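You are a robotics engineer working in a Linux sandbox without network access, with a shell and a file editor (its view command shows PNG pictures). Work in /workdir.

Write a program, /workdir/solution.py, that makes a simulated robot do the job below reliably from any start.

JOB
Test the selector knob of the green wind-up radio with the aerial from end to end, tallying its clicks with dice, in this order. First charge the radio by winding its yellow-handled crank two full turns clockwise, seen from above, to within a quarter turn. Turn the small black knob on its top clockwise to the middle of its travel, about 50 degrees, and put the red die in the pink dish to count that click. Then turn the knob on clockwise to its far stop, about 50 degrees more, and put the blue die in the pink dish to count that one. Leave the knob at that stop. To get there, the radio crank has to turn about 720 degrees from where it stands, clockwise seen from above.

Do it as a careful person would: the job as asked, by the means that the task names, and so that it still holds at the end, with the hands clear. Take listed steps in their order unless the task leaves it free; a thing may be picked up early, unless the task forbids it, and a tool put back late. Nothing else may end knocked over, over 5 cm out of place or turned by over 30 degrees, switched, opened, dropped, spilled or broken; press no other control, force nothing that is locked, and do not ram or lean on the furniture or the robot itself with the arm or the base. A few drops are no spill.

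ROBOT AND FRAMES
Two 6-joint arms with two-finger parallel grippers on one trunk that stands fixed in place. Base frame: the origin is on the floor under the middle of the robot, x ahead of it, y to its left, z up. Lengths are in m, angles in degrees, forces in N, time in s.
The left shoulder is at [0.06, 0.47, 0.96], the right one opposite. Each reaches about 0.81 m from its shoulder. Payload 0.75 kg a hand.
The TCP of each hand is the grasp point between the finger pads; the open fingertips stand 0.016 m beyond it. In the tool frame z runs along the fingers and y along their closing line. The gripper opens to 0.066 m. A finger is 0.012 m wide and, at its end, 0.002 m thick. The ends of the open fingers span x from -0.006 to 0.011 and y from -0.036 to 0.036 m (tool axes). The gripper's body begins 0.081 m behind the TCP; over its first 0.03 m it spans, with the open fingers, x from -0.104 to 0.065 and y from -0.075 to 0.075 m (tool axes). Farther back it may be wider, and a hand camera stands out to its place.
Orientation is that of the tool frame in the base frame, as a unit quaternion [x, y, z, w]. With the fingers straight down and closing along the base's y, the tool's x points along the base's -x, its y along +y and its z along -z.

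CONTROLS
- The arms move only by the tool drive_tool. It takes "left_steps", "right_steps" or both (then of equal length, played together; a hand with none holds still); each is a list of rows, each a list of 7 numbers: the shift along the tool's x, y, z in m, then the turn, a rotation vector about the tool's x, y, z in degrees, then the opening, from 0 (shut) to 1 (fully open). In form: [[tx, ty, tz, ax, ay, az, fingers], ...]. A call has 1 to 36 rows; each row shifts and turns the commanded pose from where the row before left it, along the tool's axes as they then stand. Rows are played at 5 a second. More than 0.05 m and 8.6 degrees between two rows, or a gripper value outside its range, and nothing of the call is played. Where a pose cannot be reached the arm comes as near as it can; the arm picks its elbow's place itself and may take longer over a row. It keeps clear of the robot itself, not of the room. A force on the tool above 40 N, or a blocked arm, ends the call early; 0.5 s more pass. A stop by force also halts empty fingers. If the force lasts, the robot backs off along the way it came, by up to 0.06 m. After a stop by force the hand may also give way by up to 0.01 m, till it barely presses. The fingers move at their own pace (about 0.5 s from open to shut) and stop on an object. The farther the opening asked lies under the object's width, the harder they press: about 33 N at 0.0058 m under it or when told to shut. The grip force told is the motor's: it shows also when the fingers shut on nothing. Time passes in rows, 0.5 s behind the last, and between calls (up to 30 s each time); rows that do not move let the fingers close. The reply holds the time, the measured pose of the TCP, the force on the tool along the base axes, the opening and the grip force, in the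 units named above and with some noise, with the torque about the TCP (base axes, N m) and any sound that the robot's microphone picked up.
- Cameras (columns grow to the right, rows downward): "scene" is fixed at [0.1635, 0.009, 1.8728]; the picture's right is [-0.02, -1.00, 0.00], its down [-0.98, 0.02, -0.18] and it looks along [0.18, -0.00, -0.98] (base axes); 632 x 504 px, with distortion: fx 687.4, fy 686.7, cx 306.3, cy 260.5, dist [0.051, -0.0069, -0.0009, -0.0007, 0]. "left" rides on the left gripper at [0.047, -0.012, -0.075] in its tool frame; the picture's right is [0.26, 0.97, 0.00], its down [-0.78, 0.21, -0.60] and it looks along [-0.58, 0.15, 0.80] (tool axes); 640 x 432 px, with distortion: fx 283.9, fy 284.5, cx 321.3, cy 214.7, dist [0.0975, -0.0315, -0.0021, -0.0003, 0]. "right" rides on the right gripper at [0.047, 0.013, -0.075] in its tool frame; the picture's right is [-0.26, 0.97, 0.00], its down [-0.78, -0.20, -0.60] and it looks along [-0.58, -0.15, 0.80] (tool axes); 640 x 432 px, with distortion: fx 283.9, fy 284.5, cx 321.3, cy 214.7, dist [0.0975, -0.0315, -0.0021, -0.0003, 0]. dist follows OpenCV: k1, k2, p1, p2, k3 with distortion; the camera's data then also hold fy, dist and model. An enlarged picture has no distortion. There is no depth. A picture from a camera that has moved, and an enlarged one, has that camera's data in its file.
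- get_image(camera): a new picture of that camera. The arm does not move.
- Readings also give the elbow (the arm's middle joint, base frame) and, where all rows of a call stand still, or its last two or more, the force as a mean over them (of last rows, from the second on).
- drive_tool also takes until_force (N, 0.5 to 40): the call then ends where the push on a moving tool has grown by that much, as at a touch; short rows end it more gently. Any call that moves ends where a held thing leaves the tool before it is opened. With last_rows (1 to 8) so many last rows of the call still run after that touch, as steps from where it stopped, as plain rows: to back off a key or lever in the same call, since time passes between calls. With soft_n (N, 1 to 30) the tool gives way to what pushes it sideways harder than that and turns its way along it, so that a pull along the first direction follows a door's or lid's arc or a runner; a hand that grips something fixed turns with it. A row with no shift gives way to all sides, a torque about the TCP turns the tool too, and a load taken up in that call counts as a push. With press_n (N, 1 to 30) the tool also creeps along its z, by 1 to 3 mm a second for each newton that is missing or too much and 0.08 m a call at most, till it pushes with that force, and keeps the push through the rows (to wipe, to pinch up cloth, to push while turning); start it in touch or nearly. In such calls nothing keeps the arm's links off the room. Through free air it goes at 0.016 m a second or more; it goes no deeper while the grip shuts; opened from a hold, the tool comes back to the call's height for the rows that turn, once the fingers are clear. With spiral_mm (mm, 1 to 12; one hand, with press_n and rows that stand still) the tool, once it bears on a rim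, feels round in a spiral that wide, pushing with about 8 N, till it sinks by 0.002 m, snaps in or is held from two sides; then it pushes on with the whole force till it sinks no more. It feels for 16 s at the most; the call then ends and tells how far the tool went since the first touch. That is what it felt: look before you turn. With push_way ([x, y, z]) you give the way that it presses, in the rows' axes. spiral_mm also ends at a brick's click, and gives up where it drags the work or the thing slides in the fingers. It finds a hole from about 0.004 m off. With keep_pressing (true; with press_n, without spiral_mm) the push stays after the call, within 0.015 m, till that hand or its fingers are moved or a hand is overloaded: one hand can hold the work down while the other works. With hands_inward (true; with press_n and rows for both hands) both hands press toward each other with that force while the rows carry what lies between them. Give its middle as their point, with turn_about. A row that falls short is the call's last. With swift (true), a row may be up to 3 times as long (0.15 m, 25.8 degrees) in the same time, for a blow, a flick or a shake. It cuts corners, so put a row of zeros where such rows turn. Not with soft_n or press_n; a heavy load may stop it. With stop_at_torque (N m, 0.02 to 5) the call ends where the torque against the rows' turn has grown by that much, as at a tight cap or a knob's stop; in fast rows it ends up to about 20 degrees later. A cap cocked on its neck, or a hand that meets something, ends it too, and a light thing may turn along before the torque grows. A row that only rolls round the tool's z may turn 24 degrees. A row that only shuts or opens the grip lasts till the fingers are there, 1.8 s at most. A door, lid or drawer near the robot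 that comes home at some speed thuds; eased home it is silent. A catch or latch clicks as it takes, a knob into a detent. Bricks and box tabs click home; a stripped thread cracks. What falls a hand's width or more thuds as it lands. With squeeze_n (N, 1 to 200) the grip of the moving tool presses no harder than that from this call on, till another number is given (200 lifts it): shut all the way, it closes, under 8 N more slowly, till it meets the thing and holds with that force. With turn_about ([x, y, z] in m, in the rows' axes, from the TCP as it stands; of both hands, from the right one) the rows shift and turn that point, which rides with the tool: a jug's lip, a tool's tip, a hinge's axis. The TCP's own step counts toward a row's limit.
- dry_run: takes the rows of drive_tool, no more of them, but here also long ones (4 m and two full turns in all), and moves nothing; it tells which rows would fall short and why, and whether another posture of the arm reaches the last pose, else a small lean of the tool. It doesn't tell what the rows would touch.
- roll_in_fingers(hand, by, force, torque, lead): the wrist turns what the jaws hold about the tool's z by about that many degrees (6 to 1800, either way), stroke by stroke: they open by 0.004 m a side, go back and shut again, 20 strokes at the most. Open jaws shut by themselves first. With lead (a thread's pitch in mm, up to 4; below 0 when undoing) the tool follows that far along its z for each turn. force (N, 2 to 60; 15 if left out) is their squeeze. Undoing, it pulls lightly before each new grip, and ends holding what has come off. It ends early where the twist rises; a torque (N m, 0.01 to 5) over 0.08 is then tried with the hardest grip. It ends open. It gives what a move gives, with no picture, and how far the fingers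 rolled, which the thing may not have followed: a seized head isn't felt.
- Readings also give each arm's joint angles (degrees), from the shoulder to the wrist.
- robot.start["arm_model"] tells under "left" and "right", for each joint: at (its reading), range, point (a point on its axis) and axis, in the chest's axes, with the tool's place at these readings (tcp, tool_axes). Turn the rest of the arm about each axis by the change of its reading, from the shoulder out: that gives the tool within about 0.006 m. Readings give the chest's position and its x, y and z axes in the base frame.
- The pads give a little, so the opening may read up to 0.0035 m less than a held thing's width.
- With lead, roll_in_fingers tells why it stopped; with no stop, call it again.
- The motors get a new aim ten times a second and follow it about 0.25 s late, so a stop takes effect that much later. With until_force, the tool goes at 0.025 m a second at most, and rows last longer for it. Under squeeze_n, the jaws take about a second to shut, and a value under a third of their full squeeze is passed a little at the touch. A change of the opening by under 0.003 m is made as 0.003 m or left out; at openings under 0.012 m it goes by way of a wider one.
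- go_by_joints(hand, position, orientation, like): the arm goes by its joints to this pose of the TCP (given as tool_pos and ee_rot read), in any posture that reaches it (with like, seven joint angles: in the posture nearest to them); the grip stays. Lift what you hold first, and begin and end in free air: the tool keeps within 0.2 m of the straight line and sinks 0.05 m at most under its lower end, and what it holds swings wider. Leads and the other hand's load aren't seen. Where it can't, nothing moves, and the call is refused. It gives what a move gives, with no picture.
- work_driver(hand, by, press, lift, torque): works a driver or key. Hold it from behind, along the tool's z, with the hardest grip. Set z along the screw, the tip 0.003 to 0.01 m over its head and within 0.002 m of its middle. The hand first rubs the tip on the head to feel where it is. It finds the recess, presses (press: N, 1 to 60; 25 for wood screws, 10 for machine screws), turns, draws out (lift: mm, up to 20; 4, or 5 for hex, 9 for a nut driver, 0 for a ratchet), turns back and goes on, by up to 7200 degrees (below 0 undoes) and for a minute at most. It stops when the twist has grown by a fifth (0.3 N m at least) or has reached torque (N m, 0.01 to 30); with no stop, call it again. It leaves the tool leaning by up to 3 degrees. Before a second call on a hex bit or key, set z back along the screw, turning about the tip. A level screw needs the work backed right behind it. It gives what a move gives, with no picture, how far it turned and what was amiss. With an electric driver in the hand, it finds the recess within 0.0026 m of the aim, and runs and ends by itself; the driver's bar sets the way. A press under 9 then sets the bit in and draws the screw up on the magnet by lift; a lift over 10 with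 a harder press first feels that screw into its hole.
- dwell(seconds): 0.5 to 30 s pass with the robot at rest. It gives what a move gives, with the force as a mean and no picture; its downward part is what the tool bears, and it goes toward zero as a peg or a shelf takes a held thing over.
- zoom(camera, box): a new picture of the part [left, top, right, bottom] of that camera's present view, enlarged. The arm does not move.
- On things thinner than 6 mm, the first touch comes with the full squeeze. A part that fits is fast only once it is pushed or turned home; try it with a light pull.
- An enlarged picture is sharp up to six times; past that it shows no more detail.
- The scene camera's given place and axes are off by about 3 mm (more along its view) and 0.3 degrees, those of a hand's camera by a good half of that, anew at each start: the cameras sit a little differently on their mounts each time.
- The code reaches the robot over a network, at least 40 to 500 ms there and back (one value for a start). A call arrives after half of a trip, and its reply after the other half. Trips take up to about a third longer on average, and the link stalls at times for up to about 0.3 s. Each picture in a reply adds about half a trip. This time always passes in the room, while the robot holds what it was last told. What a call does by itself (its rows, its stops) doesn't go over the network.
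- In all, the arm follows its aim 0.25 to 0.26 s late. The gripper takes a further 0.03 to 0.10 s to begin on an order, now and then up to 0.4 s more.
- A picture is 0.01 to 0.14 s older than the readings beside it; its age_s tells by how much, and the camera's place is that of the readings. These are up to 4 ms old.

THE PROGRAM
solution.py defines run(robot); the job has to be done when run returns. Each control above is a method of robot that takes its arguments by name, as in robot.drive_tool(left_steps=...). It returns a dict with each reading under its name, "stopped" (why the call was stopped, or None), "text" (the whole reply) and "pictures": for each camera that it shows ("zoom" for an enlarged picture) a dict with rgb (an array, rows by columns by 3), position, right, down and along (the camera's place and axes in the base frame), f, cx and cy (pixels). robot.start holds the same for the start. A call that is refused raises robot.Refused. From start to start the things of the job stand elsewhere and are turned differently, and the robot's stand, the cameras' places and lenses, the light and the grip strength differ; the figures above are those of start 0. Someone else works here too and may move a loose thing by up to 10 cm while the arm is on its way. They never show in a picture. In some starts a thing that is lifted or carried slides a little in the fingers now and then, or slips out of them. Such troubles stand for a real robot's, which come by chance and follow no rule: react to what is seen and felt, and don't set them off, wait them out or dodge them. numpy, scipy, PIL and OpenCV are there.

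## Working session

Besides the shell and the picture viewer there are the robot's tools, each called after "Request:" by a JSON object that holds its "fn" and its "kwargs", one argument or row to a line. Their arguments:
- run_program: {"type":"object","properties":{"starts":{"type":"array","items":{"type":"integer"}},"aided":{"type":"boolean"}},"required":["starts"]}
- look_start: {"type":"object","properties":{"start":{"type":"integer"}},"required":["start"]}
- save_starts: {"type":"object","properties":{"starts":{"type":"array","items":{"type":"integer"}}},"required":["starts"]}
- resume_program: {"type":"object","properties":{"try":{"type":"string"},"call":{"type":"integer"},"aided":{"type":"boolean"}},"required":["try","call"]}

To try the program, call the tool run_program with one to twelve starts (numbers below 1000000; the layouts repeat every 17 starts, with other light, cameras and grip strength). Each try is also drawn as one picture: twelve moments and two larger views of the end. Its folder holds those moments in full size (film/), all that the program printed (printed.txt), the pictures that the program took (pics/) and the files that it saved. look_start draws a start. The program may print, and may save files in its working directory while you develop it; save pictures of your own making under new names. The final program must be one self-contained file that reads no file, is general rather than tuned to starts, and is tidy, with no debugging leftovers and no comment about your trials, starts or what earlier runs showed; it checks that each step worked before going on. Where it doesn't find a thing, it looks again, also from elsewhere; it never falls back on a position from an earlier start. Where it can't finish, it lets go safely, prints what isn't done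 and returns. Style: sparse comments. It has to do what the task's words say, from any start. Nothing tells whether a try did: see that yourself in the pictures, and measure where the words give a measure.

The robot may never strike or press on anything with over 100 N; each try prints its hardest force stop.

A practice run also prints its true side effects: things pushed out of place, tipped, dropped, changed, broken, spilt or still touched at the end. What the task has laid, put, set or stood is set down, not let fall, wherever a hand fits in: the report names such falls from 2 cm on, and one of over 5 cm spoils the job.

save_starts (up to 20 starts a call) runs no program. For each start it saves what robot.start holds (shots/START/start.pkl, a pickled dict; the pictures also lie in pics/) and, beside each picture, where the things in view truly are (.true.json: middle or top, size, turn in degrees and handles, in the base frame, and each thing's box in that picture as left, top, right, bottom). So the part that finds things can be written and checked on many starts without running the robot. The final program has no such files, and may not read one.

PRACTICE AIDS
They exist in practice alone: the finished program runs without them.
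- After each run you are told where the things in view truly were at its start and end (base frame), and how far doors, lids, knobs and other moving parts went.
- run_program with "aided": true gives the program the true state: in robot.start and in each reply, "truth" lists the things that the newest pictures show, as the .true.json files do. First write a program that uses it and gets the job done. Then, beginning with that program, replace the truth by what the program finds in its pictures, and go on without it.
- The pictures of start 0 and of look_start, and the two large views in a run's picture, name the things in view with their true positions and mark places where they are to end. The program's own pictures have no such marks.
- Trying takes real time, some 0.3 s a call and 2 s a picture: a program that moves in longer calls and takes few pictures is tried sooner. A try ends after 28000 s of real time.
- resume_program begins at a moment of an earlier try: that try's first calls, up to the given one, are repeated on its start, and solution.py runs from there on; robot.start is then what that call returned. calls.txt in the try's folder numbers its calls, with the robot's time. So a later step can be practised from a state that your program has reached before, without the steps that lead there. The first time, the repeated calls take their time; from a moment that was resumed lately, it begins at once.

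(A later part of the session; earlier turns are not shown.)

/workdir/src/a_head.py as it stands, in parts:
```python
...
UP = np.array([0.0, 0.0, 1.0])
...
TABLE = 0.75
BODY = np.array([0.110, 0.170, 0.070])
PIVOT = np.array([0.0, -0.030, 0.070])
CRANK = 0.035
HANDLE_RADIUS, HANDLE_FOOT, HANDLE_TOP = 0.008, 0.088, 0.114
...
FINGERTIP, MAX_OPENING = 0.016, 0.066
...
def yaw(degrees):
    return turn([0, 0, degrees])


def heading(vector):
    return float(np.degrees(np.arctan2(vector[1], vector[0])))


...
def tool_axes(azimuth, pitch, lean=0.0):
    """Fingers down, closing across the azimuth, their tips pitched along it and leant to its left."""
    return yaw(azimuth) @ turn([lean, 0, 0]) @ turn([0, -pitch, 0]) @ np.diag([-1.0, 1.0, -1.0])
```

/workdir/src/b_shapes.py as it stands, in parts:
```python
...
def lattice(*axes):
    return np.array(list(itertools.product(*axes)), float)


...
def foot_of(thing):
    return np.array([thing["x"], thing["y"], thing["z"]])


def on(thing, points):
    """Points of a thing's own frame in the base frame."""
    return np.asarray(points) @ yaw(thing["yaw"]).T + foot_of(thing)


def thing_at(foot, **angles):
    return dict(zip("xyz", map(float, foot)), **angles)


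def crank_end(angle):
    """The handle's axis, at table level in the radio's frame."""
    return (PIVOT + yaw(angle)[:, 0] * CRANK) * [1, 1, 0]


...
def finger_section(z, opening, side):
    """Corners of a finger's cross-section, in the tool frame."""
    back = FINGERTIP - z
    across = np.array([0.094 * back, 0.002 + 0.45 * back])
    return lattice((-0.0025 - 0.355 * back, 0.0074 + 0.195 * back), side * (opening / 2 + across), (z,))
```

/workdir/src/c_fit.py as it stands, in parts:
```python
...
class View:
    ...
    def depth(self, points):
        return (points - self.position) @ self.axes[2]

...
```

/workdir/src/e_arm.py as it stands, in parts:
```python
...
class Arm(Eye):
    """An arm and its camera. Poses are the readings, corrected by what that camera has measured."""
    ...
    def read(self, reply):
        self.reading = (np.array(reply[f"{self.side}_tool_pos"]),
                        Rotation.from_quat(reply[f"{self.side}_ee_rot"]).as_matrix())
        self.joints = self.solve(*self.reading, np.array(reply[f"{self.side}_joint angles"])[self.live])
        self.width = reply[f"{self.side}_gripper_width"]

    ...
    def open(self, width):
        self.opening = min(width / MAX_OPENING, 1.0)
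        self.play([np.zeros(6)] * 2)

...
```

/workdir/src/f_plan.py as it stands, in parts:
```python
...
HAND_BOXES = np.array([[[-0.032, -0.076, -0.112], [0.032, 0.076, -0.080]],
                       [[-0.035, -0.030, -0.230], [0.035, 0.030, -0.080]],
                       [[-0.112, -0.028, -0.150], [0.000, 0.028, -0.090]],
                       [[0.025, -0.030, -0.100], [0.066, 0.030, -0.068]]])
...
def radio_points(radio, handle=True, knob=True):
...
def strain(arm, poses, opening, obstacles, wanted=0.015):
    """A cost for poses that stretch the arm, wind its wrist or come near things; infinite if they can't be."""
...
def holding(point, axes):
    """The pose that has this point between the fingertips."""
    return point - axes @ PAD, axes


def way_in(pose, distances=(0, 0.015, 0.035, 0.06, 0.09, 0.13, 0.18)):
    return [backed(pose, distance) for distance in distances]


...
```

```bash
cd /workdir && cat src/e_arm.py src/f_plan.py
```

```text
# ---------------------------------------------------------------- arms

# Degrees by which each joint's command has to lead it, moving down and up its range.
LEAD = np.array([[-0.2, -2.0, -0.8, -0.2, -0.25, -0.2], [0.2, -0.15, 0.15, 0.2, 0.25, 0.2]])
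CRUISE = TABLE + 0.27
TUCK_RADIUS, TUCK_HEIGHT, PARK_AZIMUTH = 0.35, TABLE + 0.32, 42.0


def line(start, end, step=0.025):
    """Poses from after start up to end, a row apart."""
    shift, swing = end[0] - start[0], turn_of(end[1] @ start[1].T)
    count = int(max(np.linalg.norm(shift) / step, np.linalg.norm(swing) / 6)) + 1
    return [(start[0] + shift * t, turn(swing * t) @ start[1]) for t in np.arange(1, count + 1) / count]


def backed(pose, distance):
    return pose[0] - distance * pose[1][:, 2], pose[1]


def at_cruise(pose):
    return backed(pose, max(CRUISE - pose[0][2], 0) / max(-pose[1][2, 2], 0.5))


class Arm(Eye):
    """An arm and its camera. Poses are the readings, corrected by what that camera has measured."""

    level_spread = 0.015

    def __init__(self, robot, side):
        super().__init__(robot, side)
        model, chest = robot.start["arm_model"][side], np.array(robot.start["chest position"])
        self.side = side
        self.live = [i for i, (low, high) in enumerate(model["range"]) if high > low]
        self.zero, self.joint_axes = np.array(model["at"])[self.live], np.array(model["axis"])[self.live]
        self.joint_points = np.array(model["point"])[self.live] + chest
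        self.home = chest + model["tcp"], Rotation.from_matrix(np.array(model["tool_axes"]).T).as_matrix()
        self.shoulder, elbow, wrist = self.joint_points[[1, 2, 4]]
        self.span = np.linalg.norm(elbow - self.shoulder) + np.linalg.norm(wrist - elbow)
        self.hand_length = np.linalg.norm(self.home[0] - wrist)
        self.shift, self.twist, self.mounts = np.zeros(3), np.eye(3), []
        self.opening = 1.0
        self.read(robot.start)
        self.lose_aim()

    def forward(self, joints):
        """The tool's pose at these joint angles, and its Jacobian per radian."""
        axes, origin, spins, points = np.eye(3), np.zeros(3), [], []
        for axis, point, angle in zip(self.joint_axes, self.joint_points, joints - self.zero):
            spins.append(axes @ axis)
            points.append(axes @ point + origin)
            step = turn(axis * angle)
            origin, axes = origin + axes @ (point - step @ point), axes @ step
        position = axes @ self.home[0] + origin
        return position, axes @ self.home[1], np.hstack([np.cross(spins, position - points), spins]).T

    def solve(self, position, axes, joints):
        for _ in range(30):
            now, now_axes, jacobian = self.forward(joints)
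            miss = np.append(position - now, cv2.Rodrigues(axes @ now_axes.T)[0])
            if np.abs(miss).max() < 3e-5:
                return joints
            step = np.linalg.solve(jacobian.T @ jacobian + 1e-5 * np.eye(6), jacobian.T @ miss)
            joints = joints + np.degrees(step) / max(1, np.abs(step).max() / 0.2)
        raise Failure(f"a pose is out of the {self.side} arm's reach")

    def read(self, reply):
        self.reading = (np.array(reply[f"{self.side}_tool_pos"]),
                        Rotation.from_quat(reply[f"{self.side}_ee_rot"]).as_matrix())
        self.joints = self.solve(*self.reading, np.array(reply[f"{self.side}_joint angles"])[self.live])
        self.width = reply[f"{self.side}_gripper_width"]

    def lose_aim(self):
        """The commanded pose is only roughly known until the arm is parked again."""
        self.lead, self.aim, self.aim_known = LEAD.copy(), self.joints + LEAD.mean(0), False

    @property
    def pose(self):
        return self.reading[0] + self.shift, self.twist @ self.reading[1]

    # Moving

    def play(self, rows, **options):
        for first in range(0, len(rows), 36):
            steps = [[*map(float, row), self.opening] for row in rows[first:first + 36]]
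            reply = self.robot.drive_tool(**{f"{self.side}_steps": steps}, **options)
            self.read(reply)
            if reply["stopped"]:
                self.lose_aim()
                raise Failure(f"the {self.side} arm was stopped: {reply['stopped']}")

    def follow(self, poses, learn=True):
        """Pass through these poses, with each joint's command leading it by its friction."""
        joints = anchor = self.joints
        way, lead, aims = np.zeros(6), self.aim - self.joints, [self.aim]
        for position, axes in poses:
            joints = self.solve(position - self.shift, self.twist.T @ axes, joints)
            moved = np.abs(joints - anchor) > 0.07
            way, anchor = np.where(moved, np.sign(joints - anchor), way), np.where(moved, joints, anchor)
            lead = np.select([way < 0, way > 0], self.lead, lead)
            if len(aims) == 1:
                aims.append(0.3 * self.aim + 0.7 * (self.joints + lead))
            aims.append(joints + lead)
        rows, last = [], self.forward(self.aim)[:2]
        for aim in aims[1:]:
            for pose in line(last, self.forward(aim)[:2], 0.045):
                rows.append(np.append(last[1].T @ (pose[0] - last[0]), turn_of(last[1].T @ pose[1])))
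                last = pose
        self.aim = aims[-1]
        self.play(rows + [np.zeros(6)])
        if learn:
            measured = np.clip(self.aim - self.joints, self.lead - 0.8, self.lead + 0.8)
            self.lead = np.clip(np.where([way < 0, way > 0], measured, self.lead), LEAD - 1.3, LEAD + 1.3)

    def settle(self, pose, tolerance=0.0012, tries=4):
        for _ in range(tries):
            if self.off(pose) < tolerance:
                break
            self.follow(line(self.pose, pose, 0.008))

    def off(self, pose):
        return max(np.linalg.norm(pose[0] - self.pose[0]), 0.0006 * np.linalg.norm(turn_of(pose[1] @ self.pose[1].T)))

    def move(self, *poses, step=0.025):
        ends = [self.pose, *poses]
        self.follow([pose for start, end in zip(ends, poses) for pose in line(start, end, step)])

    def tucked(self, azimuth):
        position = (self.shoulder + TUCK_RADIUS * yaw(azimuth)[:, 0]) * [1, 1, 0] + TUCK_HEIGHT * UP
        return position, tool_axes(azimuth, 0)

    def swing(self, azimuth):
        """Poses that back out along the fingers, draw the arm in and turn it to that azimuth."""
        high = at_cruise(self.pose)
        now = heading(high[0] - self.shoulder)
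        return [high] + [self.tucked(a) for a in np.linspace(now, azimuth, int(abs(azimuth - now) / 15) + 2)]

    def travel(self, pose):
        high = at_cruise(pose)
        self.move(*self.swing(heading(high[0] - self.shoulder)), high)
        self.move(pose)
        self.settle(pose, 0.004, 2)

    def park(self):
        azimuth = PARK_AZIMUTH if self.side == "left" else -PARK_AZIMUTH
        position, axes = self.tucked(azimuth)
        if np.linalg.norm(position - self.pose[0]) > 0.06:
            self.move(*self.swing(azimuth))
        if not self.aim_known:
            like = np.zeros(7)
            like[self.live] = self.solve(position, axes, self.joints)
            self.read(self.robot.go_by_joints(hand=self.side, position=position.tolist(), like=like.tolist(),
                                              orientation=Rotation.from_matrix(axes).as_quat().tolist()))
            self.aim, self.aim_known = like[self.live], True
        self.lead = LEAD.copy()

    def open(self, width):
        self.opening = min(width / MAX_OPENING, 1.0)
        self.play([np.zeros(6)] * 2)

    def grip(self, force):
        self.opening = 0.0
        self.play([np.zeros(6)] * 4, squeeze_n=force)

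    # Seeing

    def in_base(self, points):
        return points @ self.pose[1].T + self.pose[0]

    def framed(self, picture, screened=True):
        view = View(picture)
        mount = np.median(self.mounts, axis=0) if self.mounts else np.zeros(3)
        view.position = self.in_base((view.position - self.reading[0]) @ self.reading[1] + mount)
        view.axes = view.axes @ self.twist.T
        if screened:
            view.screens = [view.project(self.in_base(np.vstack(
                [finger_section(z, self.width, side) for z in (FINGERTIP, -0.045)]))) for side in (-1, 1)]
        return view

    def view(self):
        super().view()
        if self.width > 0.024 and self.opening > 0:
            self.check_mount()
        return self.framed(self.picture)

    def check_mount(self):
        """The fingertips in the picture tell how the camera sits on the hand."""
        mount = np.median(self.mounts, axis=0) if self.mounts else np.zeros(3)

        def fingers(state):
            parts = {}
            for side in (-1, 1):
                tip, root = (self.in_base(finger_section(z, self.width, side) + mount - foot_of(state))
                             for z in (FINGERTIP, -0.014))
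                parts[side] = Part(np.vstack([tip, root]), "black", [("root", side)], 70)
                parts["root", side] = Part(root, "black", [], 0)
            return parts

        state, support = fit(self.framed(self.picture, screened=False), fingers, thing_at(mount),
                             dict(x=0.002, y=0.002, z=0.002), (0.005, 0.003, 0.002, 0.001))
        if min(support.values()) > 0.7:
            self.mounts.append(foot_of(state))

    def align(self, view, build, thing, reaches, tilt_spread, **free):
        """Fit the hand's pose error to a view of a known thing. Returns the thing, support and error."""
        pivot = self.pose[0]

        def error(state):
            return np.array([state[k] for k in ("dx", "dy", "dz")]), turn([state[k] for k in ("rx", "ry", "rz")])

        def seen(state):
            shift, twist = error(state)
            return {name: part._replace(points=(part.points - pivot - shift) @ twist + pivot)
                    for name, part in build(state).items()}

        spread = dict(dx=0.008, dy=0.008, dz=0.008, rx=tilt_spread, ry=tilt_spread, rz=tilt_spread)
        state, support = fit(view, seen, {**thing, **dict.fromkeys(spread, 0.0)}, {**spread, **free}, reaches)
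        return {key: state[key] for key in thing}, support, error(state)

    def correct(self, error):
        self.shift, self.twist = self.shift + error[0], error[1] @ self.twist

    def forget_error(self):
        self.shift, self.twist = np.zeros(3), np.eye(3)


# ---------------------------------------------------------------- planning

# The gripper's rail, wrist, outrigger and camera as boxes in the tool frame.
HAND_BOXES = np.array([[[-0.032, -0.076, -0.112], [0.032, 0.076, -0.080]],
                       [[-0.035, -0.030, -0.230], [0.035, 0.030, -0.080]],
                       [[-0.112, -0.028, -0.150], [0.000, 0.028, -0.090]],
                       [[0.025, -0.030, -0.100], [0.066, 0.030, -0.068]]])
TRUNK_EDGE = lattice((0.125, 0.150, 0.175), np.arange(-0.5, 0.5, 0.015), (0.835,))
PAD = np.array([0.002, 0.0, FINGERTIP - 0.0035])


def square_ring(width, length, z, step=0.006):
    xs, ys = (np.linspace(-size / 2, size / 2, int(size / step) + 2) for size in (width, length))
    return np.vstack([lattice(xs, ys[[0, -1]], (z,)), lattice(xs[[0, -1]], ys, (z,))])


def radio_points(radio, handle=True, knob=True):
    points = [square_ring(*BODY[:2] - inset, z, 0.008) for inset, z in
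              ((0, 0.03), (0, 0.045), (0, 0.06), (0.016, BODY[2]), (0.045, BODY[2]), (0.075, BODY[2]))]
    points.append(lattice(AERIAL[:1], AERIAL[1:2], np.arange(BODY[2], AERIAL[2] + 0.005, 0.005)))
    if handle:
        points.append(HANDLE_SHAPE[::3] + crank_end(radio["crank"]))
    if knob:
        points.append(BLADE_SHAPE[::4] @ yaw(radio["knob"]).T + KNOB)
    return on(radio, np.vstack(points))


def dish_points(dish):
    return on(dish, np.vstack([square_ring(DISH[0] - inset, DISH[1] - inset, z)
                               for inset, z in ((0, DISH[2] / 2), (0, DISH[2]), (0.008, DISH[2]))]))


def die_points(die):
    return on(die, np.vstack([square_ring(DIE, DIE, z) for z in (DIE / 2, DIE)]))


def clearance(pose, opening, obstacles):
    """About how far the hand stays from these points."""
    local = (obstacles - pose[0]) @ pose[1]
    x, y, z = np.abs(local[:, 0]), np.abs(local[:, 1]) - opening / 2, local[:, 2]
    back = np.clip(FINGERTIP - z, 0, 0.055)
    finger = np.max([0.93 * (x - 0.007 - 0.4 * back), 0.9 * (y - 0.002 - 0.45 * back), -y,
                     z - FINGERTIP, -0.085 - z], axis=0)
    boxes = np.maximum(HAND_BOXES[:, :1] - local, local - HAND_BOXES[:, 1:]).max(2)
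    return min(finger.min(), boxes.min())


def strain(arm, poses, opening, obstacles, wanted=0.015):
    """A cost for poses that stretch the arm, wind its wrist or come near things; infinite if they can't be."""
    reach = max(np.linalg.norm(backed(pose, arm.hand_length)[0] - arm.shoulder) for pose in poses)
    roll = max(abs(wrap(heading(pose[1][:, 1]) - 90 - heading(pose[0] - arm.shoulder))) for pose in poses)
    if reach > arm.span - 0.012 or roll > 130:
        return np.inf
    gap = min(clearance(pose, opening, obstacles) for pose in poses)
    if gap < 0.001:
        return np.inf
    return (max(reach - arm.span + 0.06, 0) / 0.025) ** 2 + (roll / 90) ** 2 + 10 * max(1 - gap / wanted, 0) ** 2


def holding(point, axes):
    """The pose that has this point between the fingertips."""
    return point - axes @ PAD, axes


def way_in(pose, distances=(0, 0.015, 0.035, 0.06, 0.09, 0.13, 0.18)):
    return [backed(pose, distance) for distance in distances]


def cheapest(plans, what):
    cost, *plan = min(plans, key=lambda p: p[0], default=(np.inf,))
    if not np.isfinite(cost):
        raise Failure(f"there is no clear way to {what}")
    return plan
```

```bash
cd /workdir && cat src/g_job.py dev/wrap.py dev/build.sh dev/load.py dev/t1.py dev/tfind.py dev/sheet.py
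```

```text
# ---------------------------------------------------------------- the job

class Job:
    def __init__(self, robot):
        self.robot = robot
        self.scene = Eye(robot, "scene")
        self.arms = [Arm(robot, side) for side in ("left", "right")]
        self.things = {}

    def park(self):
        for arm in self.arms:
            arm.park()

    def survey(self):
        self.park()
        self.things = dict(radio=find_radio(self.scene), dish=find_dish(self.scene),
                           red=find_die(self.scene, "red"), blue=find_die(self.scene, "blue"))

    def obstacles(self, without=None, **radio_options):
        points = [TRUNK_EDGE]
        for name, thing in self.things.items():
            if thing and name != without:
                points.append(radio_points(thing, **radio_options) if name == "radio" else
                              dish_points(thing) if name == "dish" else die_points(thing))
        return np.vstack(points)

    def sight_radio(self, arm, focus=None, first=False):
        radio = self.things["radio"]
        reaches = (0.025, 0.018, 0.012, 0.007, 0.004, 0.002) if first else (0.008, 0.005, 0.003, 0.002)
        radio, support, error = arm.align(arm.view(), radio_parts, radio, reaches, 3 if first else 1.5, crank=3, knob=3)
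        note("sight", support, error, radio)
        arm.correct(error)
        if focus is not None:
            view = arm.closeup(focus, 0.04)
            radio, support, error = arm.align(view, radio_parts, radio, (0.002, 0.0015), 0.5, knob=5)
            note("close", support, error, radio)
            arm.correct(error)
        return radio

    def wind(self):
        radio = self.things["radio"]
        obstacles = self.obstacles(handle=False)

        def circle(axes, angle):
            return holding(on(radio, crank_end(angle) + 0.103 * UP), axes)

        plans = []
        for arm, pitch, swing in itertools.product(self.arms, (20, 25, 30, 35, 45), range(-90, 91, 15)):
            axes = tool_axes(heading(on(radio, PIVOT) - arm.shoulder) + swing, pitch)
            poses = [circle(axes, a) for a in range(0, 360, 45)] + way_in(circle(axes, radio["crank"]))
            plans.append((strain(arm, poses, 0.036, obstacles, 0.025) + (pitch / 40) ** 2, arm, axes))
        arm, axes = cheapest(plans, "the crank")
        start = circle(axes, radio["crank"])
        arm.open(0.04)
        arm.travel(backed(start, 0.08))
        self.sight_radio(arm, first=True)
        arm.move(backed(start, 0.025))
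        arm.settle(backed(start, 0.025), 0.003, 2)
        self.sight_radio(arm)
        arm.settle(start)
        self.sight_radio(arm)
        arm.settle(start)
        arm.grip(GRIP)
        for quarter in range(16):
            angles = radio["crank"] - 45 * quarter - np.arange(1, 4) * 15
            arm.follow([circle(axes, a) for a in angles], learn=False)
            note("wind", angles[-1], (arm.pose[0] - circle(axes, angles[-1])[0]) * 1000, arm.width)
            view = arm.view()
            r, support, error = arm.align(view, radio_parts, dict(radio, crank=angles[-1]), (0.008, 0.005, 0.003, 0.002), 1.5, crank=10)
            note("   ", support, error, r["crank"], ((on(r, crank_end(r["crank"]) + 0.103 * UP) - arm.pose[0] - error[0]) @ axes) * 1000)
        arm.open(0.04)
        arm.park()


def run(robot):
    job = Job(robot)
    job.survey()
    note(job.things)
    job.wind()


GRIP = 12
def _fmt(v):
    if isinstance(v, dict): return '{' + ' '.join(f'{k}:{_fmt(x)}' for k, x in v.items()) + '}'
    if isinstance(v, tuple) and len(v) == 2 and getattr(v[1], 'shape', None) == (3, 3): return f'<{_fmt(v[0]*1000)} {_fmt(turn_of(v[1]))}>'
    if isinstance(v, (np.ndarray, list, tuple)): return '[' + ' '.join(f'{x:.1f}' if isinstance(x, float) else _fmt(x) for x in v) + ']'
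    if isinstance(v, float): return f'{v:.3g}'
    return str(v)
_notes = []
def note(*a): _notes.append(f'#{len(_log)-1} ' + ' '.join(_fmt(x) for x in a))
_log = [None]
class _Rec:
    def __init__(s, robot): s.r = robot; s.start = robot.start; s.Refused = robot.Refused; _log[0] = ('start', {}, robot.start)
    def __getattr__(s, n):
        def f(**k):
            r = getattr(s.r, n)(**k); _log.append((n, k, r))
            T = {t['name']: t for t in r.get('truth', [])} if n == 'drive_tool' else {}
            if 'radio crank' in T and 'wind-up radio mode dial' in T:
                c, d = T['radio crank'], T['wind-up radio mode dial']; v = np.array(d['pivot']) - c['pivot']
                now = np.array([c['pivot'][0]*1000, c['pivot'][1]*1000, heading(v) - 98.33, c['now'], d['now']])
                if np.abs(now - _last.get('r', 0)).max() > 1.5: _last['r'] = now; note('TRUE pivot,yaw,crank,knob', now)
            if 'sound' in r['text'] or 'heard' in r['text']: note('SOUND', [l for l in r['text'].split('\n') if 'sound' in l or 'heard' in l])
            return r
        return f
_last = {}
_run = run
def run(robot):
    import pickle
    try: _run(_Rec(robot))
    finally:
        pickle.dump(_log, open('log.pkl', 'wb')); open('notes.txt', 'w').write('\n'.join(_notes) + '\n')
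cd /workdir; cat src/*.py dev/wrap.py > solution.py; python3 -c "import solution"
import pickle,sys,json,glob,time
exec(''.join(open(f).read() for f in sorted(glob.glob('src/*.py'))))
np.set_printoptions(precision=4, suppress=True, linewidth=160)
def draw(view,parts,w=470):
    im=view.rgb.clip(0,255).astype(np.uint8)[:,:,::-1].copy()
    for n,p in parts.items():
        px=view.project(p[0]); o=outline(px)[0]
        cv2.polylines(im,[np.int32(px[o].clip(-9999,9999)*16)],True,(255,255,0),1,cv2.LINE_AA,4)
    return cv2.resize(im,(w,int(w*.75)),interpolation=cv2.INTER_AREA)
def sheet(ims,cols=4):
    ims=list(ims)
    while len(ims)%cols: ims.append(ims[0]*0)
    cv2.imwrite('dev/s.png',np.vstack([np.hstack(ims[i:i+cols]) for i in range(0,len(ims),cols)]))
class Fake:
    def __init__(s,p): s.p=p; s.n=0
    def get_image(s,camera): return {'pictures':{camera:s.p}}
    def zoom(s,camera,box):
        s.n+=1; v=View(s.p); k=v.size[0]/(box[2]-box[0]); K=np.vstack([np.c_[np.diag(v.focal),v.centre],[0,0,1]])
        N=np.array([[v.focal[0]*k,0,(v.centre[0]-box[0])*k],[0,v.focal[0]*k,(v.centre[1]-box[1])*k],[0,0,1]])
        m=cv2.initUndistortRectifyMap(K,s.p['dist'],None,N,tuple(v.size),cv2.CV_32FC1)
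        q={a:s.p[a] for a in('position','right','down','along')}; q.update(f=N[0,0],cx=N[0,2],cy=N[1,2],rgb=cv2.remap(s.p['rgb'],*m,cv2.INTER_CUBIC))
        return {'pictures':{'zoom':q}}

def _run(robot):
    job = Job(robot); job.park(); job.things = dict(radio=find_radio(job.scene))
    radio = job.things['radio']; arm = job.arms[1]
    axes = tool_axes(70, 35)
    circle = lambda a: holding(on(radio, crank_end(a) + 0.101 * UP), axes)
    start = circle(radio['crank'])
    arm.open(0.04); arm.travel(backed(start, 0.08)); job.sight_radio(arm, first=True)
    arm.move(backed(start, 0.025)); job.sight_radio(arm); arm.settle(start); arm.open(0.024)
    for a in range(-100, -171, -10):
        arm.follow([circle(a + 5), circle(a)], learn=False)
        note('push', a, (arm.pose[0] - circle(a)[0]) * 1000)
    arm.open(0.04); arm.park()
    job.things['radio'] = radio = find_radio(job.scene); note(radio)
    kn = lambda a: holding(on(radio, KNOB + 0.0135 * UP), tool_axes(radio['yaw'] + a, 28))
    arm.open(0.03); start = kn(radio['knob'])
    arm.travel(backed(start, 0.07)); job.sight_radio(arm, first=True)
    arm.move(backed(start, 0.025)); job.sight_radio(arm, on(radio, KNOB)); arm.settle(start)
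    job.sight_radio(arm, on(radio, KNOB)); arm.settle(start)
    arm.grip(10); note('width', arm.width)
    for a in range(44, -11, -6):
        arm.follow([kn(a + 3), kn(a)], learn=False)
        note('turn', a, (arm.pose[0] - kn(a)[0]) * 1000, heading(arm.pose[1][:, 1]) - 90, arm.width)
    arm.open(0.026); arm.move(backed(arm.pose, 0.04)); arm.view()
exec(open('dev/load.py').read())
for st in sorted(int(d.split('/')[1]) for d in glob.glob('shots/*')):
    d=pickle.load(open(f'shots/{st}/start.pkl','rb')); T=json.load(open(f'shots/{st}/pics/000_scene.true.json'))['things']
    F=Fake(d['pictures']['scene']); eye=Eye(F,'scene'); t0=time.time()
    g=lambda n:[t for t in T if t['name']==n]
    out=f'{st:4d}'
    r=find_radio(eye)
    out+=' radio '+('NONE' if r is None else f"{np.round((on(r,PIVOT)-g('radio crank')[0]['pivot'])*1000)} {r['yaw']:.1f} {r['crank']:.0f} {r['knob']:.0f}")
    for nm,th,t in [('dish',find_dish(eye),g('sweet dish')[0]),('red',find_die(eye,'red'),g('number die')[0]),('blue',find_die(eye,'blue'),g('number die')[-1])]:
        out+=f' {nm} '+('NONE' if th is None else f"{np.round((foot_of(th)-[*t['centre'][:2],.75])*1000)} {wrap(th['yaw']-t['yaw'],90):.0f}")
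    print(out,F.n,round(time.time()-t0,1))
import sys,cv2,numpy as np
out=sys.argv[1]; cols=int(sys.argv[2]); w=int(sys.argv[3]); fs=sys.argv[4:]
ims=[]
h=int(w*0.8)
for f in fs:
    im=cv2.imread(f); s=min(w/im.shape[1],h/im.shape[0]); im=cv2.resize(im,None,fx=s,fy=s,interpolation=cv2.INTER_AREA)
    c=np.zeros((h,w,3),np.uint8); c[:min(h,im.shape[0]),:min(w,im.shape[1])]=im[:h,:w]
    p=f.split('/'); cv2.putText(c,(p[1][:16]+' ' if len(p)>2 else '')+p[-1][:-4],(4,h-6),0,.45,(0,255,255),1); ims.append(c)
while len(ims)%cols: ims.append(ims[0]*0)
cv2.imwrite(out,np.vstack([np.hstack(ims[i:i+cols]) for i in range(0,len(ims),cols)]))
```

View /workdir/start0/pics/000_scene.png

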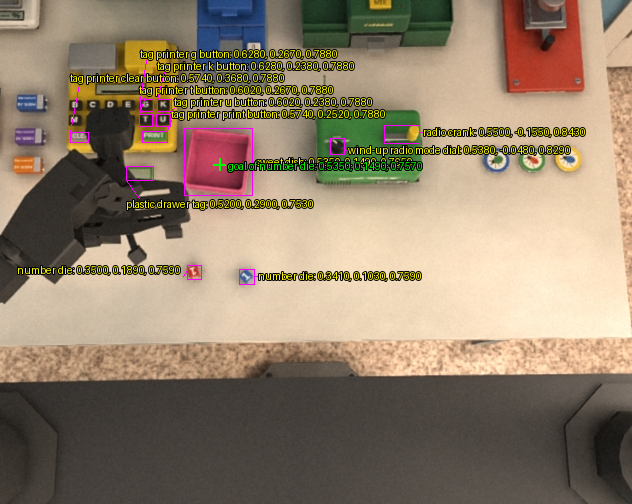

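```bash
cd /workdir && ls runs/ runs/007_start13 runs/007_start13/pics runs/007_start13/film && python3 -c "
import pickle
L=pickle.load(open('runs/007_start13/log.pkl','rb'))
print(len(L))
for i in (-6,-5):
    n,k,r=L[i]; print(n,[x for x in r.keys()]); print(r['text'][:1500])
" ; cat runs/007_start13/notes.txt | cut -c1-220; python3 -c "
import json
for t in json.load(open('/workdir/shots/0/pics/000_scene.true.json'))['things']: print(t)
" | cut -c1-330
```

```text
runs/:
002_start2
002_start5
003_start2
004_start2
005_start0
005_start13
005_start6
006_start13
007_start13

runs/007_start13:
calls.txt
film
film.png
log.pkl
notes.txt
pics
printed.txt
solution.py

runs/007_start13/film:
00_0s.png
01_8s.png
02_18s.png
03_28s.png
04_33s.png
05_44s.png
06_54s.png
07_65s.png
08_71s.png
09_77s.png
10_88s.png
11_90s.png

runs/007_start13/pics:
000_left.json
000_left.png
000_right.json
000_right.png
000_scene.json
000_scene.png
008_scene.json
008_scene.png
009_zoom.json
009_zoom.png
014_right.json
014_right.png
016_right.json
016_right.png
034_scene.json
034_scene.png
035_zoom.json
035_zoom.png
040_right.json
040_right.png
042_right.json
042_right.png
043_zoom.json
043_zoom.png
046_right.json
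046_right.png
047_zoom.json
047_zoom.png
064_right.json
064_right.png
53
drive_tool ['stopped', 'text', 'time_s', 'left_tool_pos', 'left_ee_rot', 'left_contact_force', 'left_ft_torque', 'left_gripper_width', 'left_finger_force', 'left_joint angles', 'left_elbow', 'right_tool_pos', 'right_ee_rot', 'right_contact_force', 'right_ft_torque', 'right_gripper_width', 'right_finger_force', 'right_joint angles', 'right_elbow', "right joints allow a turn about the tool's z of", 'chest position', 'chest axes', 'truth', 'pictures']
time_s: 85.0
left_tool_pos: [0.3193, 0.7048, 1.0674]
left_ee_rot: [-0.357, 0.934, 0.001, -0.003]
left_contact_force: [-1.2, -1.0, 2.3]
left_ft_torque: [0.04, -0.08, -0.04]
left_gripper_width: 0.066
left_finger_force: 0.1
left_joint angles: [-42.0, -1.6, 0.0, 90.4, -0.2, 91.5, -0.3]
left_elbow: [0.098, 0.5039, 1.262]
right_tool_pos: [0.478, -0.043, 0.8455]
right_ee_rot: [0.093, 0.975, -0.009, 0.2]
right_contact_force: [-7.6, -12.3, -0.6]
right_ft_torque: [0.27, 0.09, 0.19]
right_gripper_width: 0.0088
right_finger_force: 16.7
right_joint angles: [52.1, 49.1, 0.0, 56.8, -22.3, 63.9, 71.1]
right_elbow: [0.2231, -0.2598, 1.111]
right joints allow a turn about the tool's z of: [100.0, -240.0]
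chest position: [0.0001, -0.0, 0.96]
chest axes: [[1.0, 0.0, 0.0], [0.0, 1.0, 0.0], [0.0, 0.0, 1.0]]
drive_tool ['stopped', 'text', 'time_s', 'left_tool_pos', 'left_ee_rot', 'left_contact_force', 'left_ft_torque', 'left_gripper_width', 'left_finger_force', 'left_joint angles', 'left_elbow', 'right_tool_pos', 'right_ee_rot', 'right_contact_force', 'right_ft_torque', 'right_gripper_width', 'right_finger_force', 'right_joint angles', 'right_elbow', "right joints allow a turn about the tool's z of", 'chest position', 'chest axes', 'truth', 'pictures']
time_s: 86.4
left_tool_pos: [0.3193, 0.7048, 1.0674]
left_ee_rot: [-0.357, 0.934, 0.001, -0.003]
left_contact_force: [-1.5, -0.7, 3.0]
left_ft_torque: [0.05, -0.1, -0.02]
left_gripper_width: 0.066
left_finger_force: 0.1
left_joint angles: [-42.0, -1.6, 0.0, 90.4, -0.2, 91.5, -0.3]
left_elbow: [0.098, 0.5039, 1.262]
right_tool_pos: [0.4777, -0.0428, 0.8453]
right_ee_rot: [0.144, 0.969, -0.02, 0.199]
right_contact_force: [-15.3, -22.2, -0.2]
right_ft_torque: [0.43, -0.04, 0.27]
right_gripper_width: 0.0088
right_finger_force: 16.4
right_joint angles: [52.5, 51.2, 0.0, 52.8, -22.7, 68.2, 76.5]
right_elbow: [0.2251, -0.255, 1.1021]
right joints allow a turn about the tool's z of: [90.0, -250.0]
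chest position: [0.0001, -0.0, 0.96]
chest axes: [[1.0, 0.0, -0.0001], [0.0, 1.0, 0.0], [0.0001, 0.0, 1.0]]
#1 TRUE pivot,yaw,crank,knob [500.0 -130.0 -0.0 0.0 0.0]
#11 sight {body:0.797 handle:0.825 disc:0.556 blade:0.667 pointer:0.476} <[-6.9 -1.2 -5.9] [-3.6 -0.9 2.7]> {x:0.498 y:-0.102 z:0.749 yaw:0.07 crank:-89.2 knob:52.5}
#13 sight {body:0.978 handle:0.825 disc:0 blade:0 pointer:0} <[-1.9 2.2 -1.6] [0.2 -0.5 0.2]> {x:0.498 y:-0.102 z:0.749 yaw:0.07 crank:-89.8 knob:52.7}
#16 push -100 [2.7 -0.3 -3.7]
#17 TRUE pivot,yaw,crank,knob [497.0 -130.0 -1.4 0.0 0.0]
#17 push -110 [4.5 -2.6 -3.1]
#18 TRUE pivot,yaw,crank,knob [493.0 -130.0 -2.8 0.1 0.0]
#18 push -120 [4.2 -4.0 -2.4]
#19 TRUE pivot,yaw,crank,knob [489.0 -128.0 -4.2 0.1 0.0]
#19 push -130 [5.0 -3.6 -2.4]
#20 TRUE pivot,yaw,crank,knob [485.0 -126.0 -6.2 0.1 0.0]
#20 push -140 [5.2 -4.1 -2.2]
#21 TRUE pivot,yaw,crank,knob [480.0 -124.0 -8.3 0.1 0.0]
#21 push -150 [4.9 -3.4 -2.6]
#22 TRUE pivot,yaw,crank,knob [477.0 -123.0 -9.7 0.1 0.0]
#22 push -160 [4.1 -3.9 -2.5]
#23 TRUE pivot,yaw,crank,knob [475.0 -123.0 -9.7 0.1 0.0]
#23 push -170 [3.0 -1.7 0.1]
#28 {x:0.477 y:-0.0953 z:0.749 yaw:-10.3 crank:-90.1 knob:52.5}
#32 sight {body:0.867 handle:0 disc:1 blade:0.923 pointer:1} <[0.7 0.9 3.4] [0.8 -2.4 -0.1]> {x:0.477 y:-0.0953 z:0.749 yaw:-10.3 crank:-90.1 knob:51.7}
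#34 sight {body:0.433 handle:0 disc:0.92 blade:1 pointer:0.857} <[0.2 -0.0 -0.6] [-0.0 -0.2 -0.1]> {x:0.477 y:-0.0953 z:0.749 yaw:-10.3 crank:-90.1 knob:51.8}
#35 close {body:0.133 handle:0 disc:1 blade:1 pointer:0.643} <[-0.1 -0.3 -0.1] [0.0 0.0 -0.0]> {x:0.477 y:-0.0953 z:0.749 yaw:-10.3 crank:-90.1 knob:52}
#37 sight {body:0.1 handle:0 disc:0.958 blade:1 pointer:0.714} <[0.3 0.2 -0.5] [0.1 -0.2 -0.0]> {x:0.477 y:-0.0953 z:0.749 yaw:-10.3 crank:-90.1 knob:51.9}
#38 close {body:0.0333 handle:0 disc:0.917 blade:1 pointer:0.714} <[-0.0 -0.1 -0.2] [-0.0 -0.0 -0.0]> {x:0.477 y:-0.0953 z:0.749 yaw:-10.3 crank:-90.1 knob:51.9}
#39 width 0.009
#40 TRUE pivot,yaw,crank,knob [475.0 -123.0 -10.4 0.1 5.1]
#40 turn 44 [0.4 0.0 -1.0] 34.1 0.0088
#41 TRUE pivot,yaw,crank,knob [475.0 -123.0 -10.4 0.1 11.1]
#41 turn 38 [-0.0 -0.5 -1.7] 28 0.0088
#42 TRUE pivot,yaw,crank,knob [475.0 -123.0 -10.4 0.1 16.8]
#42 turn 32 [-0.0 -0.6 -2.2] 22 0.0088
#43 TRUE pivot,yaw,crank,knob [474.0 -122.0 -11.1 0.1 22.7]
#43 turn 26 [0.0 -0.7 -2.8] 15.7 0.0088
#44 TRUE pivot,yaw,crank,knob [474.0 -121.0 -11.1 0.1 28.2]
#44 turn 20 [0.2 -0.7 -3.2] 9.86 0.0088
#45 TRUE pivot,yaw,crank,knob [474.0 -121.0 -11.8 0.1 34.5]
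#45 turn 14 [-0.1 -0.9 -3.7] 3.54 0.0088
#46 TRUE pivot,yaw,crank,knob [474.0 -121.0 -11.8 0.1 40.2]
#46 turn 8 [-0.5 -0.4 -4.3] -2.31 0.0088
#47 TRUE pivot,yaw,crank,knob [474.0 -120.0 -11.8 0.1 45.6]
#47 turn 2 [-0.4 0.1 -4.4] -8.2 0.0088
#48 TRUE pivot,yaw,crank,knob [474.0 -120.0 -11.8 0.1 51.8]
#48 turn -4 [-0.8 -0.1 -4.6] -14.2 0.0088
#49 TRUE pivot,yaw,crank,knob [474.0 -120.0 -11.8 0.1 58.0]
#49 turn -10 [-1.0 0.1 -5.0] -20.5 0.0088
{'name': 'radio crank', 'centre': [0.55, -0.155, 0.843], 'handles': [[0.55, -0.165, 0.853]], 'moves': 'turns', 'axis': [0.0, 0.0, -1.0], 'pivot': [0.55, -0.13, 0.82], 'now': 0.0, 'shut_open': [0.0, 360.0], 'box': [384, 125, 419, 143]}
{'name': 'wind-up radio mode dial', 'centre': [0.538, -0.048, 0.829], 'handles': [[0.538, -0.048, 0.834]], 'moves': 'turns', 'axis': [0.0, 0.0, -1.0], 'pivot': [0.538, -0.048, 0.82], 'now': 0.0, 'shut_open': [0.0, 100.0], 'box': [330, 138, 344, 154]}
{'name': 'number die', 'centre': [0.35, 0.189, 0.759], 'size': [0.018, 0.018, 0.018], 'yaw': 106.0, 'tilt': 0, 'foot_top_z': [0.75, 0.768], 'box': [187, 265, 201, 279]}
{'name': 'sweet dish', 'centre': [0.535, 0.149, 0.765], 'size': [0.1, 0.1, 0.03], 'yaw': 172.0, 'tilt': 0, 'foot_top_z': [0.75, 0.78], 'box': [184, 128, 252, 195]}
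{'name': 'number die', 'centre': [0.341, 0.103, 0.759], 'size': [0.018, 0.018, 0.018], 'yaw': -44.0, 'tilt': 0, 'foot_top_z': [0.75, 0.768], 'box': [239, 269, 254, 284]}
{'name': 'tag printer print button', 'centre': [0.574, 0.252, 0.788], 'handles': [[0.574, 0.252, 0.792]], 'moves': 'slides', 'axis': [0.0, 0.0, -1.0], 'now': -0.0, 'shut_open': [0.0, 0.003], 'box': [142, 131, 167, 142]}
{'name': 'plastic drawer tag', 'centre': [0.52, 0.29, 0.753], 'size': [0.056, 0.026, 0.006], 'yaw': -90.0, 'tilt': 0, 'foot_top_z': [0.75, 0.756], 'box': [126, 166, 153, 180]}
{'name': 'tag printer u button', 'centre': [0.602, 0.238, 0.788], 'handles': [[0.602, 0.238, 0.792]], 'moves': 'slides', 'axis': [0.0, 0.0, -1.0], 'now': -0.0, 'shut_open': [0.0, 0.003], 'box': [156, 114, 170, 126]}
{'name': 'tag printer t button', 'centre': [0.602, 0.267, 0.788], 'handles': [[0.602, 0.267, 0.792]], 'moves': 'slides', 'axis': [0.0, 0.0, -1.0], 'now': -0.0, 'shut_open': [0.0, 0.003], 'box': [139, 114, 152, 126]}
{'name': 'tag printer s button', 'centre': [0.602, 0.296, 0.788], 'handles': [[0.602, 0.296, 0.792]], 'moves': 'slides', 'axis': [0.0, 0.0, -1.0], 'now': -0.0, 'shut_open': [0.0, 0.003]}
{'name': 'plastic drawer tag', 'centre': [0.52, 0.37, 0.753], 'size': [0.056, 0.026, 0.006], 'yaw': -90.0, 'tilt': 0, 'foot_top_z': [0.75, 0.756]}
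{'name': 'tag printer clear button', 'centre': [0.574, 0.368, 0.788], 'handles': [[0.574, 0.368, 0.792]], 'moves': 'slides', 'axis': [0.0, 0.0, -1.0], 'now': -0.0, 'shut_open': [0.0, 0.003], 'box': [70, 132, 88, 142]}
{'name': 'tag printer r button', 'centre': [0.602, 0.325, 0.788], 'handles': [[0.602, 0.325, 0.792]], 'moves': 'slides', 'axis': [0.0, 0.0, -1.0], 'now': -0.0, 'shut_open': [0.0, 0.003]}
{'name': 'tag printer k button', 'centre': [0.628, 0.238, 0.788], 'handles': [[0.628, 0.238, 0.792]], 'moves': 'slides', 'axis': [0.0, 0.0, -1.0], 'now': -0.0, 'shut_open': [0.0, 0.003], 'box': [157, 99, 171, 111]}
{'name': 'tag printer g button', 'centre': [0.628, 0.267, 0.788], 'handles': [[0.628, 0.267, 0.792]], 'moves': 'slides', 'axis': [0.0, 0.0, -1.0], 'now': -0.0, 'shut_open': [0.0, 0.003], 'box': [140, 99, 153, 111]}
{'name': 'tag printer o button', 'centre': [0.602, 0.354, 0.788], 'handles': [[0.602, 0.354, 0.792]], 'moves': 'slides', 'axis': [0.0, 0.0, -1.0], 'now': -0.0, 'shut_open': [0.0, 0.003]}
```

```bash
cd /workdir && python3 dev/sheet.py dev/s.png 3 520 runs/007_start13/pics/009_zoom.png runs/007_start13/pics/014_right.png runs/007_start13/pics/016_right.png runs/007_start13/pics/040_right.png runs/007_start13/film/03_28s.png runs/007_start13/film/09_77s.png
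```

```text
(no output)
```

View /workdir/dev/s.png

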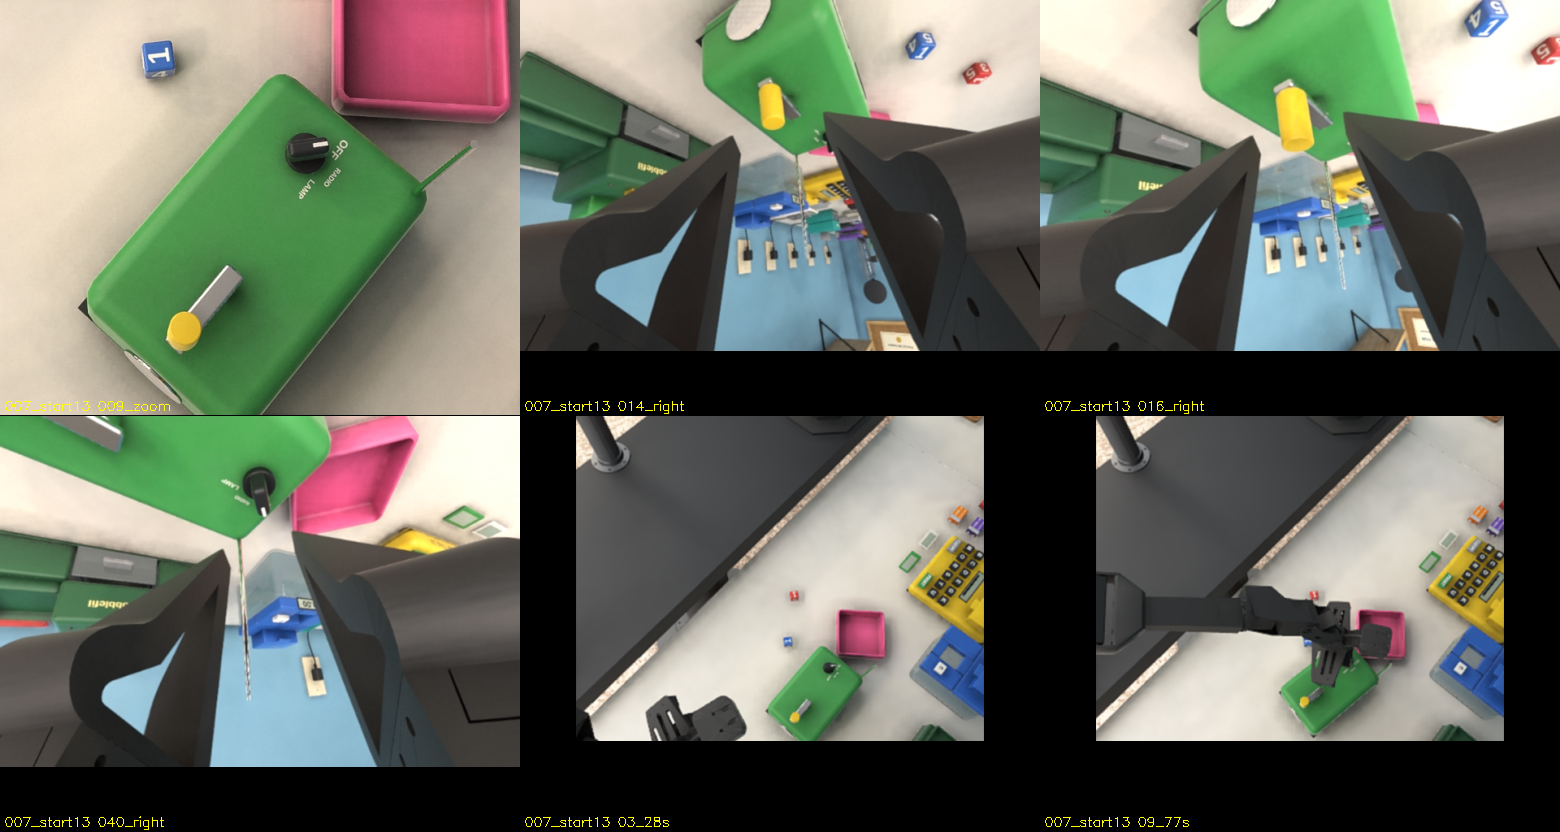

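```bash
cd /workdir && python3 - <<'E'
s=open('src/f_plan.py').read()
s=s.replace('''def clearance(pose''','''def hand_points(pose, opening):
    boxes = [lattice(*(np.linspace(low, high, int((high - low) / 0.02) + 2) for low, high in box.T))
             for box in HAND_BOXES]
    fingers = [finger_section(z, opening, side) for z in np.linspace(-0.04, FINGERTIP, 8) for side in (-1, 1)]
    return np.vstack(boxes + fingers) @ pose[1].T + pose[0]


def clearance(pose''')
s+='''

def hold_plans(arm, radio, obstacles):
    """Ways to press both fingertips on the flat of the radio's top, at the knob's end."""
    plans = []
    for x, y, opening, pitch, swing in itertools.product((-0.024, -0.012, 0.0), (0.042, 0.052, 0.062),
                                                         (0.05, MAX_OPENING), (42, 50, 58), (-30, -15, 0, 15)):
        point = on(radio, [x, y, BODY[2]])
        axes = tool_axes(heading(point - arm.shoulder) + swing, pitch)
        tips = [x, y, 0] + np.outer((-1, 1), axes[:, 1] @ yaw(radio["yaw"])) * opening / 2
        margin = (BODY[:2] / 2 - np.abs(tips[:, :2])).min()
        sweep = np.linalg.norm((tips - PIVOT)[:, :2], axis=1).min() - CRANK - HANDLE_RADIUS
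        if margin < 0.011 or sweep < 0.015:
            continue
        pose = point - axes @ TOE, axes
        cost = strain(arm, [pose] + way_in(raised(pose, 0.012)), opening, obstacles)
        plans.append((cost + 3 * max(1 - (margin - 0.011) / 0.008, 0) ** 2 + (swing / 40) ** 2 + 10 * y, pose, opening))
    return sorted((plan for plan in plans if np.isfinite(plan[0])), key=lambda plan: plan[0])


def at_handle(radio, angle, axes, depth=0.0):
    """The pose whose fingers reach past the crank's handle, and farther by depth."""
    ahead = yaw(heading(axes[:, 2]))[:, 0]
    return holding(on(radio, crank_end(angle) + 0.102 * UP) + (0.007 + depth) * ahead, axes)


def crank_plans(arm, radio, obstacles):
    plans = []
    for pitch, swing in itertools.product((36, 44, 52), range(-45, 46, 15)):
        axes = tool_axes(heading(on(radio, PIVOT) - arm.shoulder) + swing, pitch)
        poses = [at_handle(radio, a, axes, 0.005) for a in range(0, 360, 45)]
        poses += way_in(at_handle(radio, radio["crank"], axes))
        plans.append((strain(arm, poses, 0.03, obstacles, 0.028) + (swing / 60) ** 2, axes))
    return plans
'''
s=s.replace('''PAD = np.array([0.002, 0.0, FINGERTIP - 0.0035])''','''PAD = np.array([0.002, 0.0, FINGERTIP - 0.0035])
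TOE = np.array([0.0074, 0.0, FINGERTIP])''')
open('src/f_plan.py','w').write(s)
s=open('src/e_arm.py').read()
s=s.replace('''def at_cruise''','''def raised(pose, height):
    return pose[0] + height * UP, pose[1]


def at_cruise''',1)
open('src/e_arm.py','w').write(s)
E
cat > dev/tplan.py <<'E'
exec(open('dev/load.py').read())
class R: pass
seen=set()
for st in range(17):
    d=pickle.load(open(f'shots/{st}/start.pkl','rb')); T=json.load(open(f'shots/{st}/pics/000_scene.true.json'))['things']
    g=lambda n:[t for t in T if t['name']==n]
    r=R(); r.start=d; L,Rr=Arm(r,'left'),Arm(r,'right')
    radio=thing_at(np.array(g('radio crank')[0]['pivot'])-PIVOT,yaw=0,crank=-90,knob=50)
    key=(round(radio['x'],2),round(radio['y'],2))
    if key in seen: continue
    seen.add(key); t0=time.time()
    allp=radio_points(radio); tall=allp[allp[:,2]>TABLE+BODY[2]+0.002]
    low=radio_points(radio)-0.014*UP; low=low[low[:,2]<TABLE+BODY[2]-0.013]
    hs=hold_plans(L,radio,np.vstack([tall,low]))
    best=[]
    for c,pose,op in hs[:12]:
        ob=np.vstack([radio_points(radio,handle=False,knob=False),hand_points(pose,op)])
        cp=min(crank_plans(Rr,radio,ob),key=lambda p:p[0]); best.append((c+cp[0],c,pose,op,cp[1]))
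    best.sort(key=lambda b:b[0]); tot,c,pose,op,ax=best[0]
    gap=min(clearance(at_handle(radio,a,ax,.005),.03,hand_points(pose,op)) for a in range(0,360,15))
    print(st,key,len(hs),f'tot {tot:.1f} hold {c:.1f}',pose[0]+pose[1]@TOE-foot_of(radio),op,f'az {heading(pose[1][:,2]):.0f} p {np.degrees(np.arccos(-pose[1][2,2])):.0f} | az {heading(ax[:,2]):.0f} p {np.degrees(np.arccos(-ax[2,2])):.0f} gap {gap:.3f}',round(time.time()-t0,1))
E
python3 dev/tplan.py
```

```text
0 (0.55, -0.1) 69 tot 3.0 hold 1.6 [-0.012  0.052  0.07 ] 0.05 az -62 p 58 | az 50 p 36 gap 0.018 1.2
1 (0.5, -0.05) 73 tot 2.9 hold 1.6 [-0.012  0.052  0.07 ] 0.05 az -63 p 58 | az 42 p 36 gap 0.017 1.2
4 (0.5, -0.1) 77 tot 3.0 hold 1.7 [-0.012  0.052  0.07 ] 0.05 az -65 p 50 | az 38 p 52 gap 0.018 1.2
9 (0.5, -0.15) 70 tot 2.9 hold 1.5 [-0.012  0.052  0.07 ] 0.05 az -68 p 58 | az 33 p 44 gap 0.021 1.2
```

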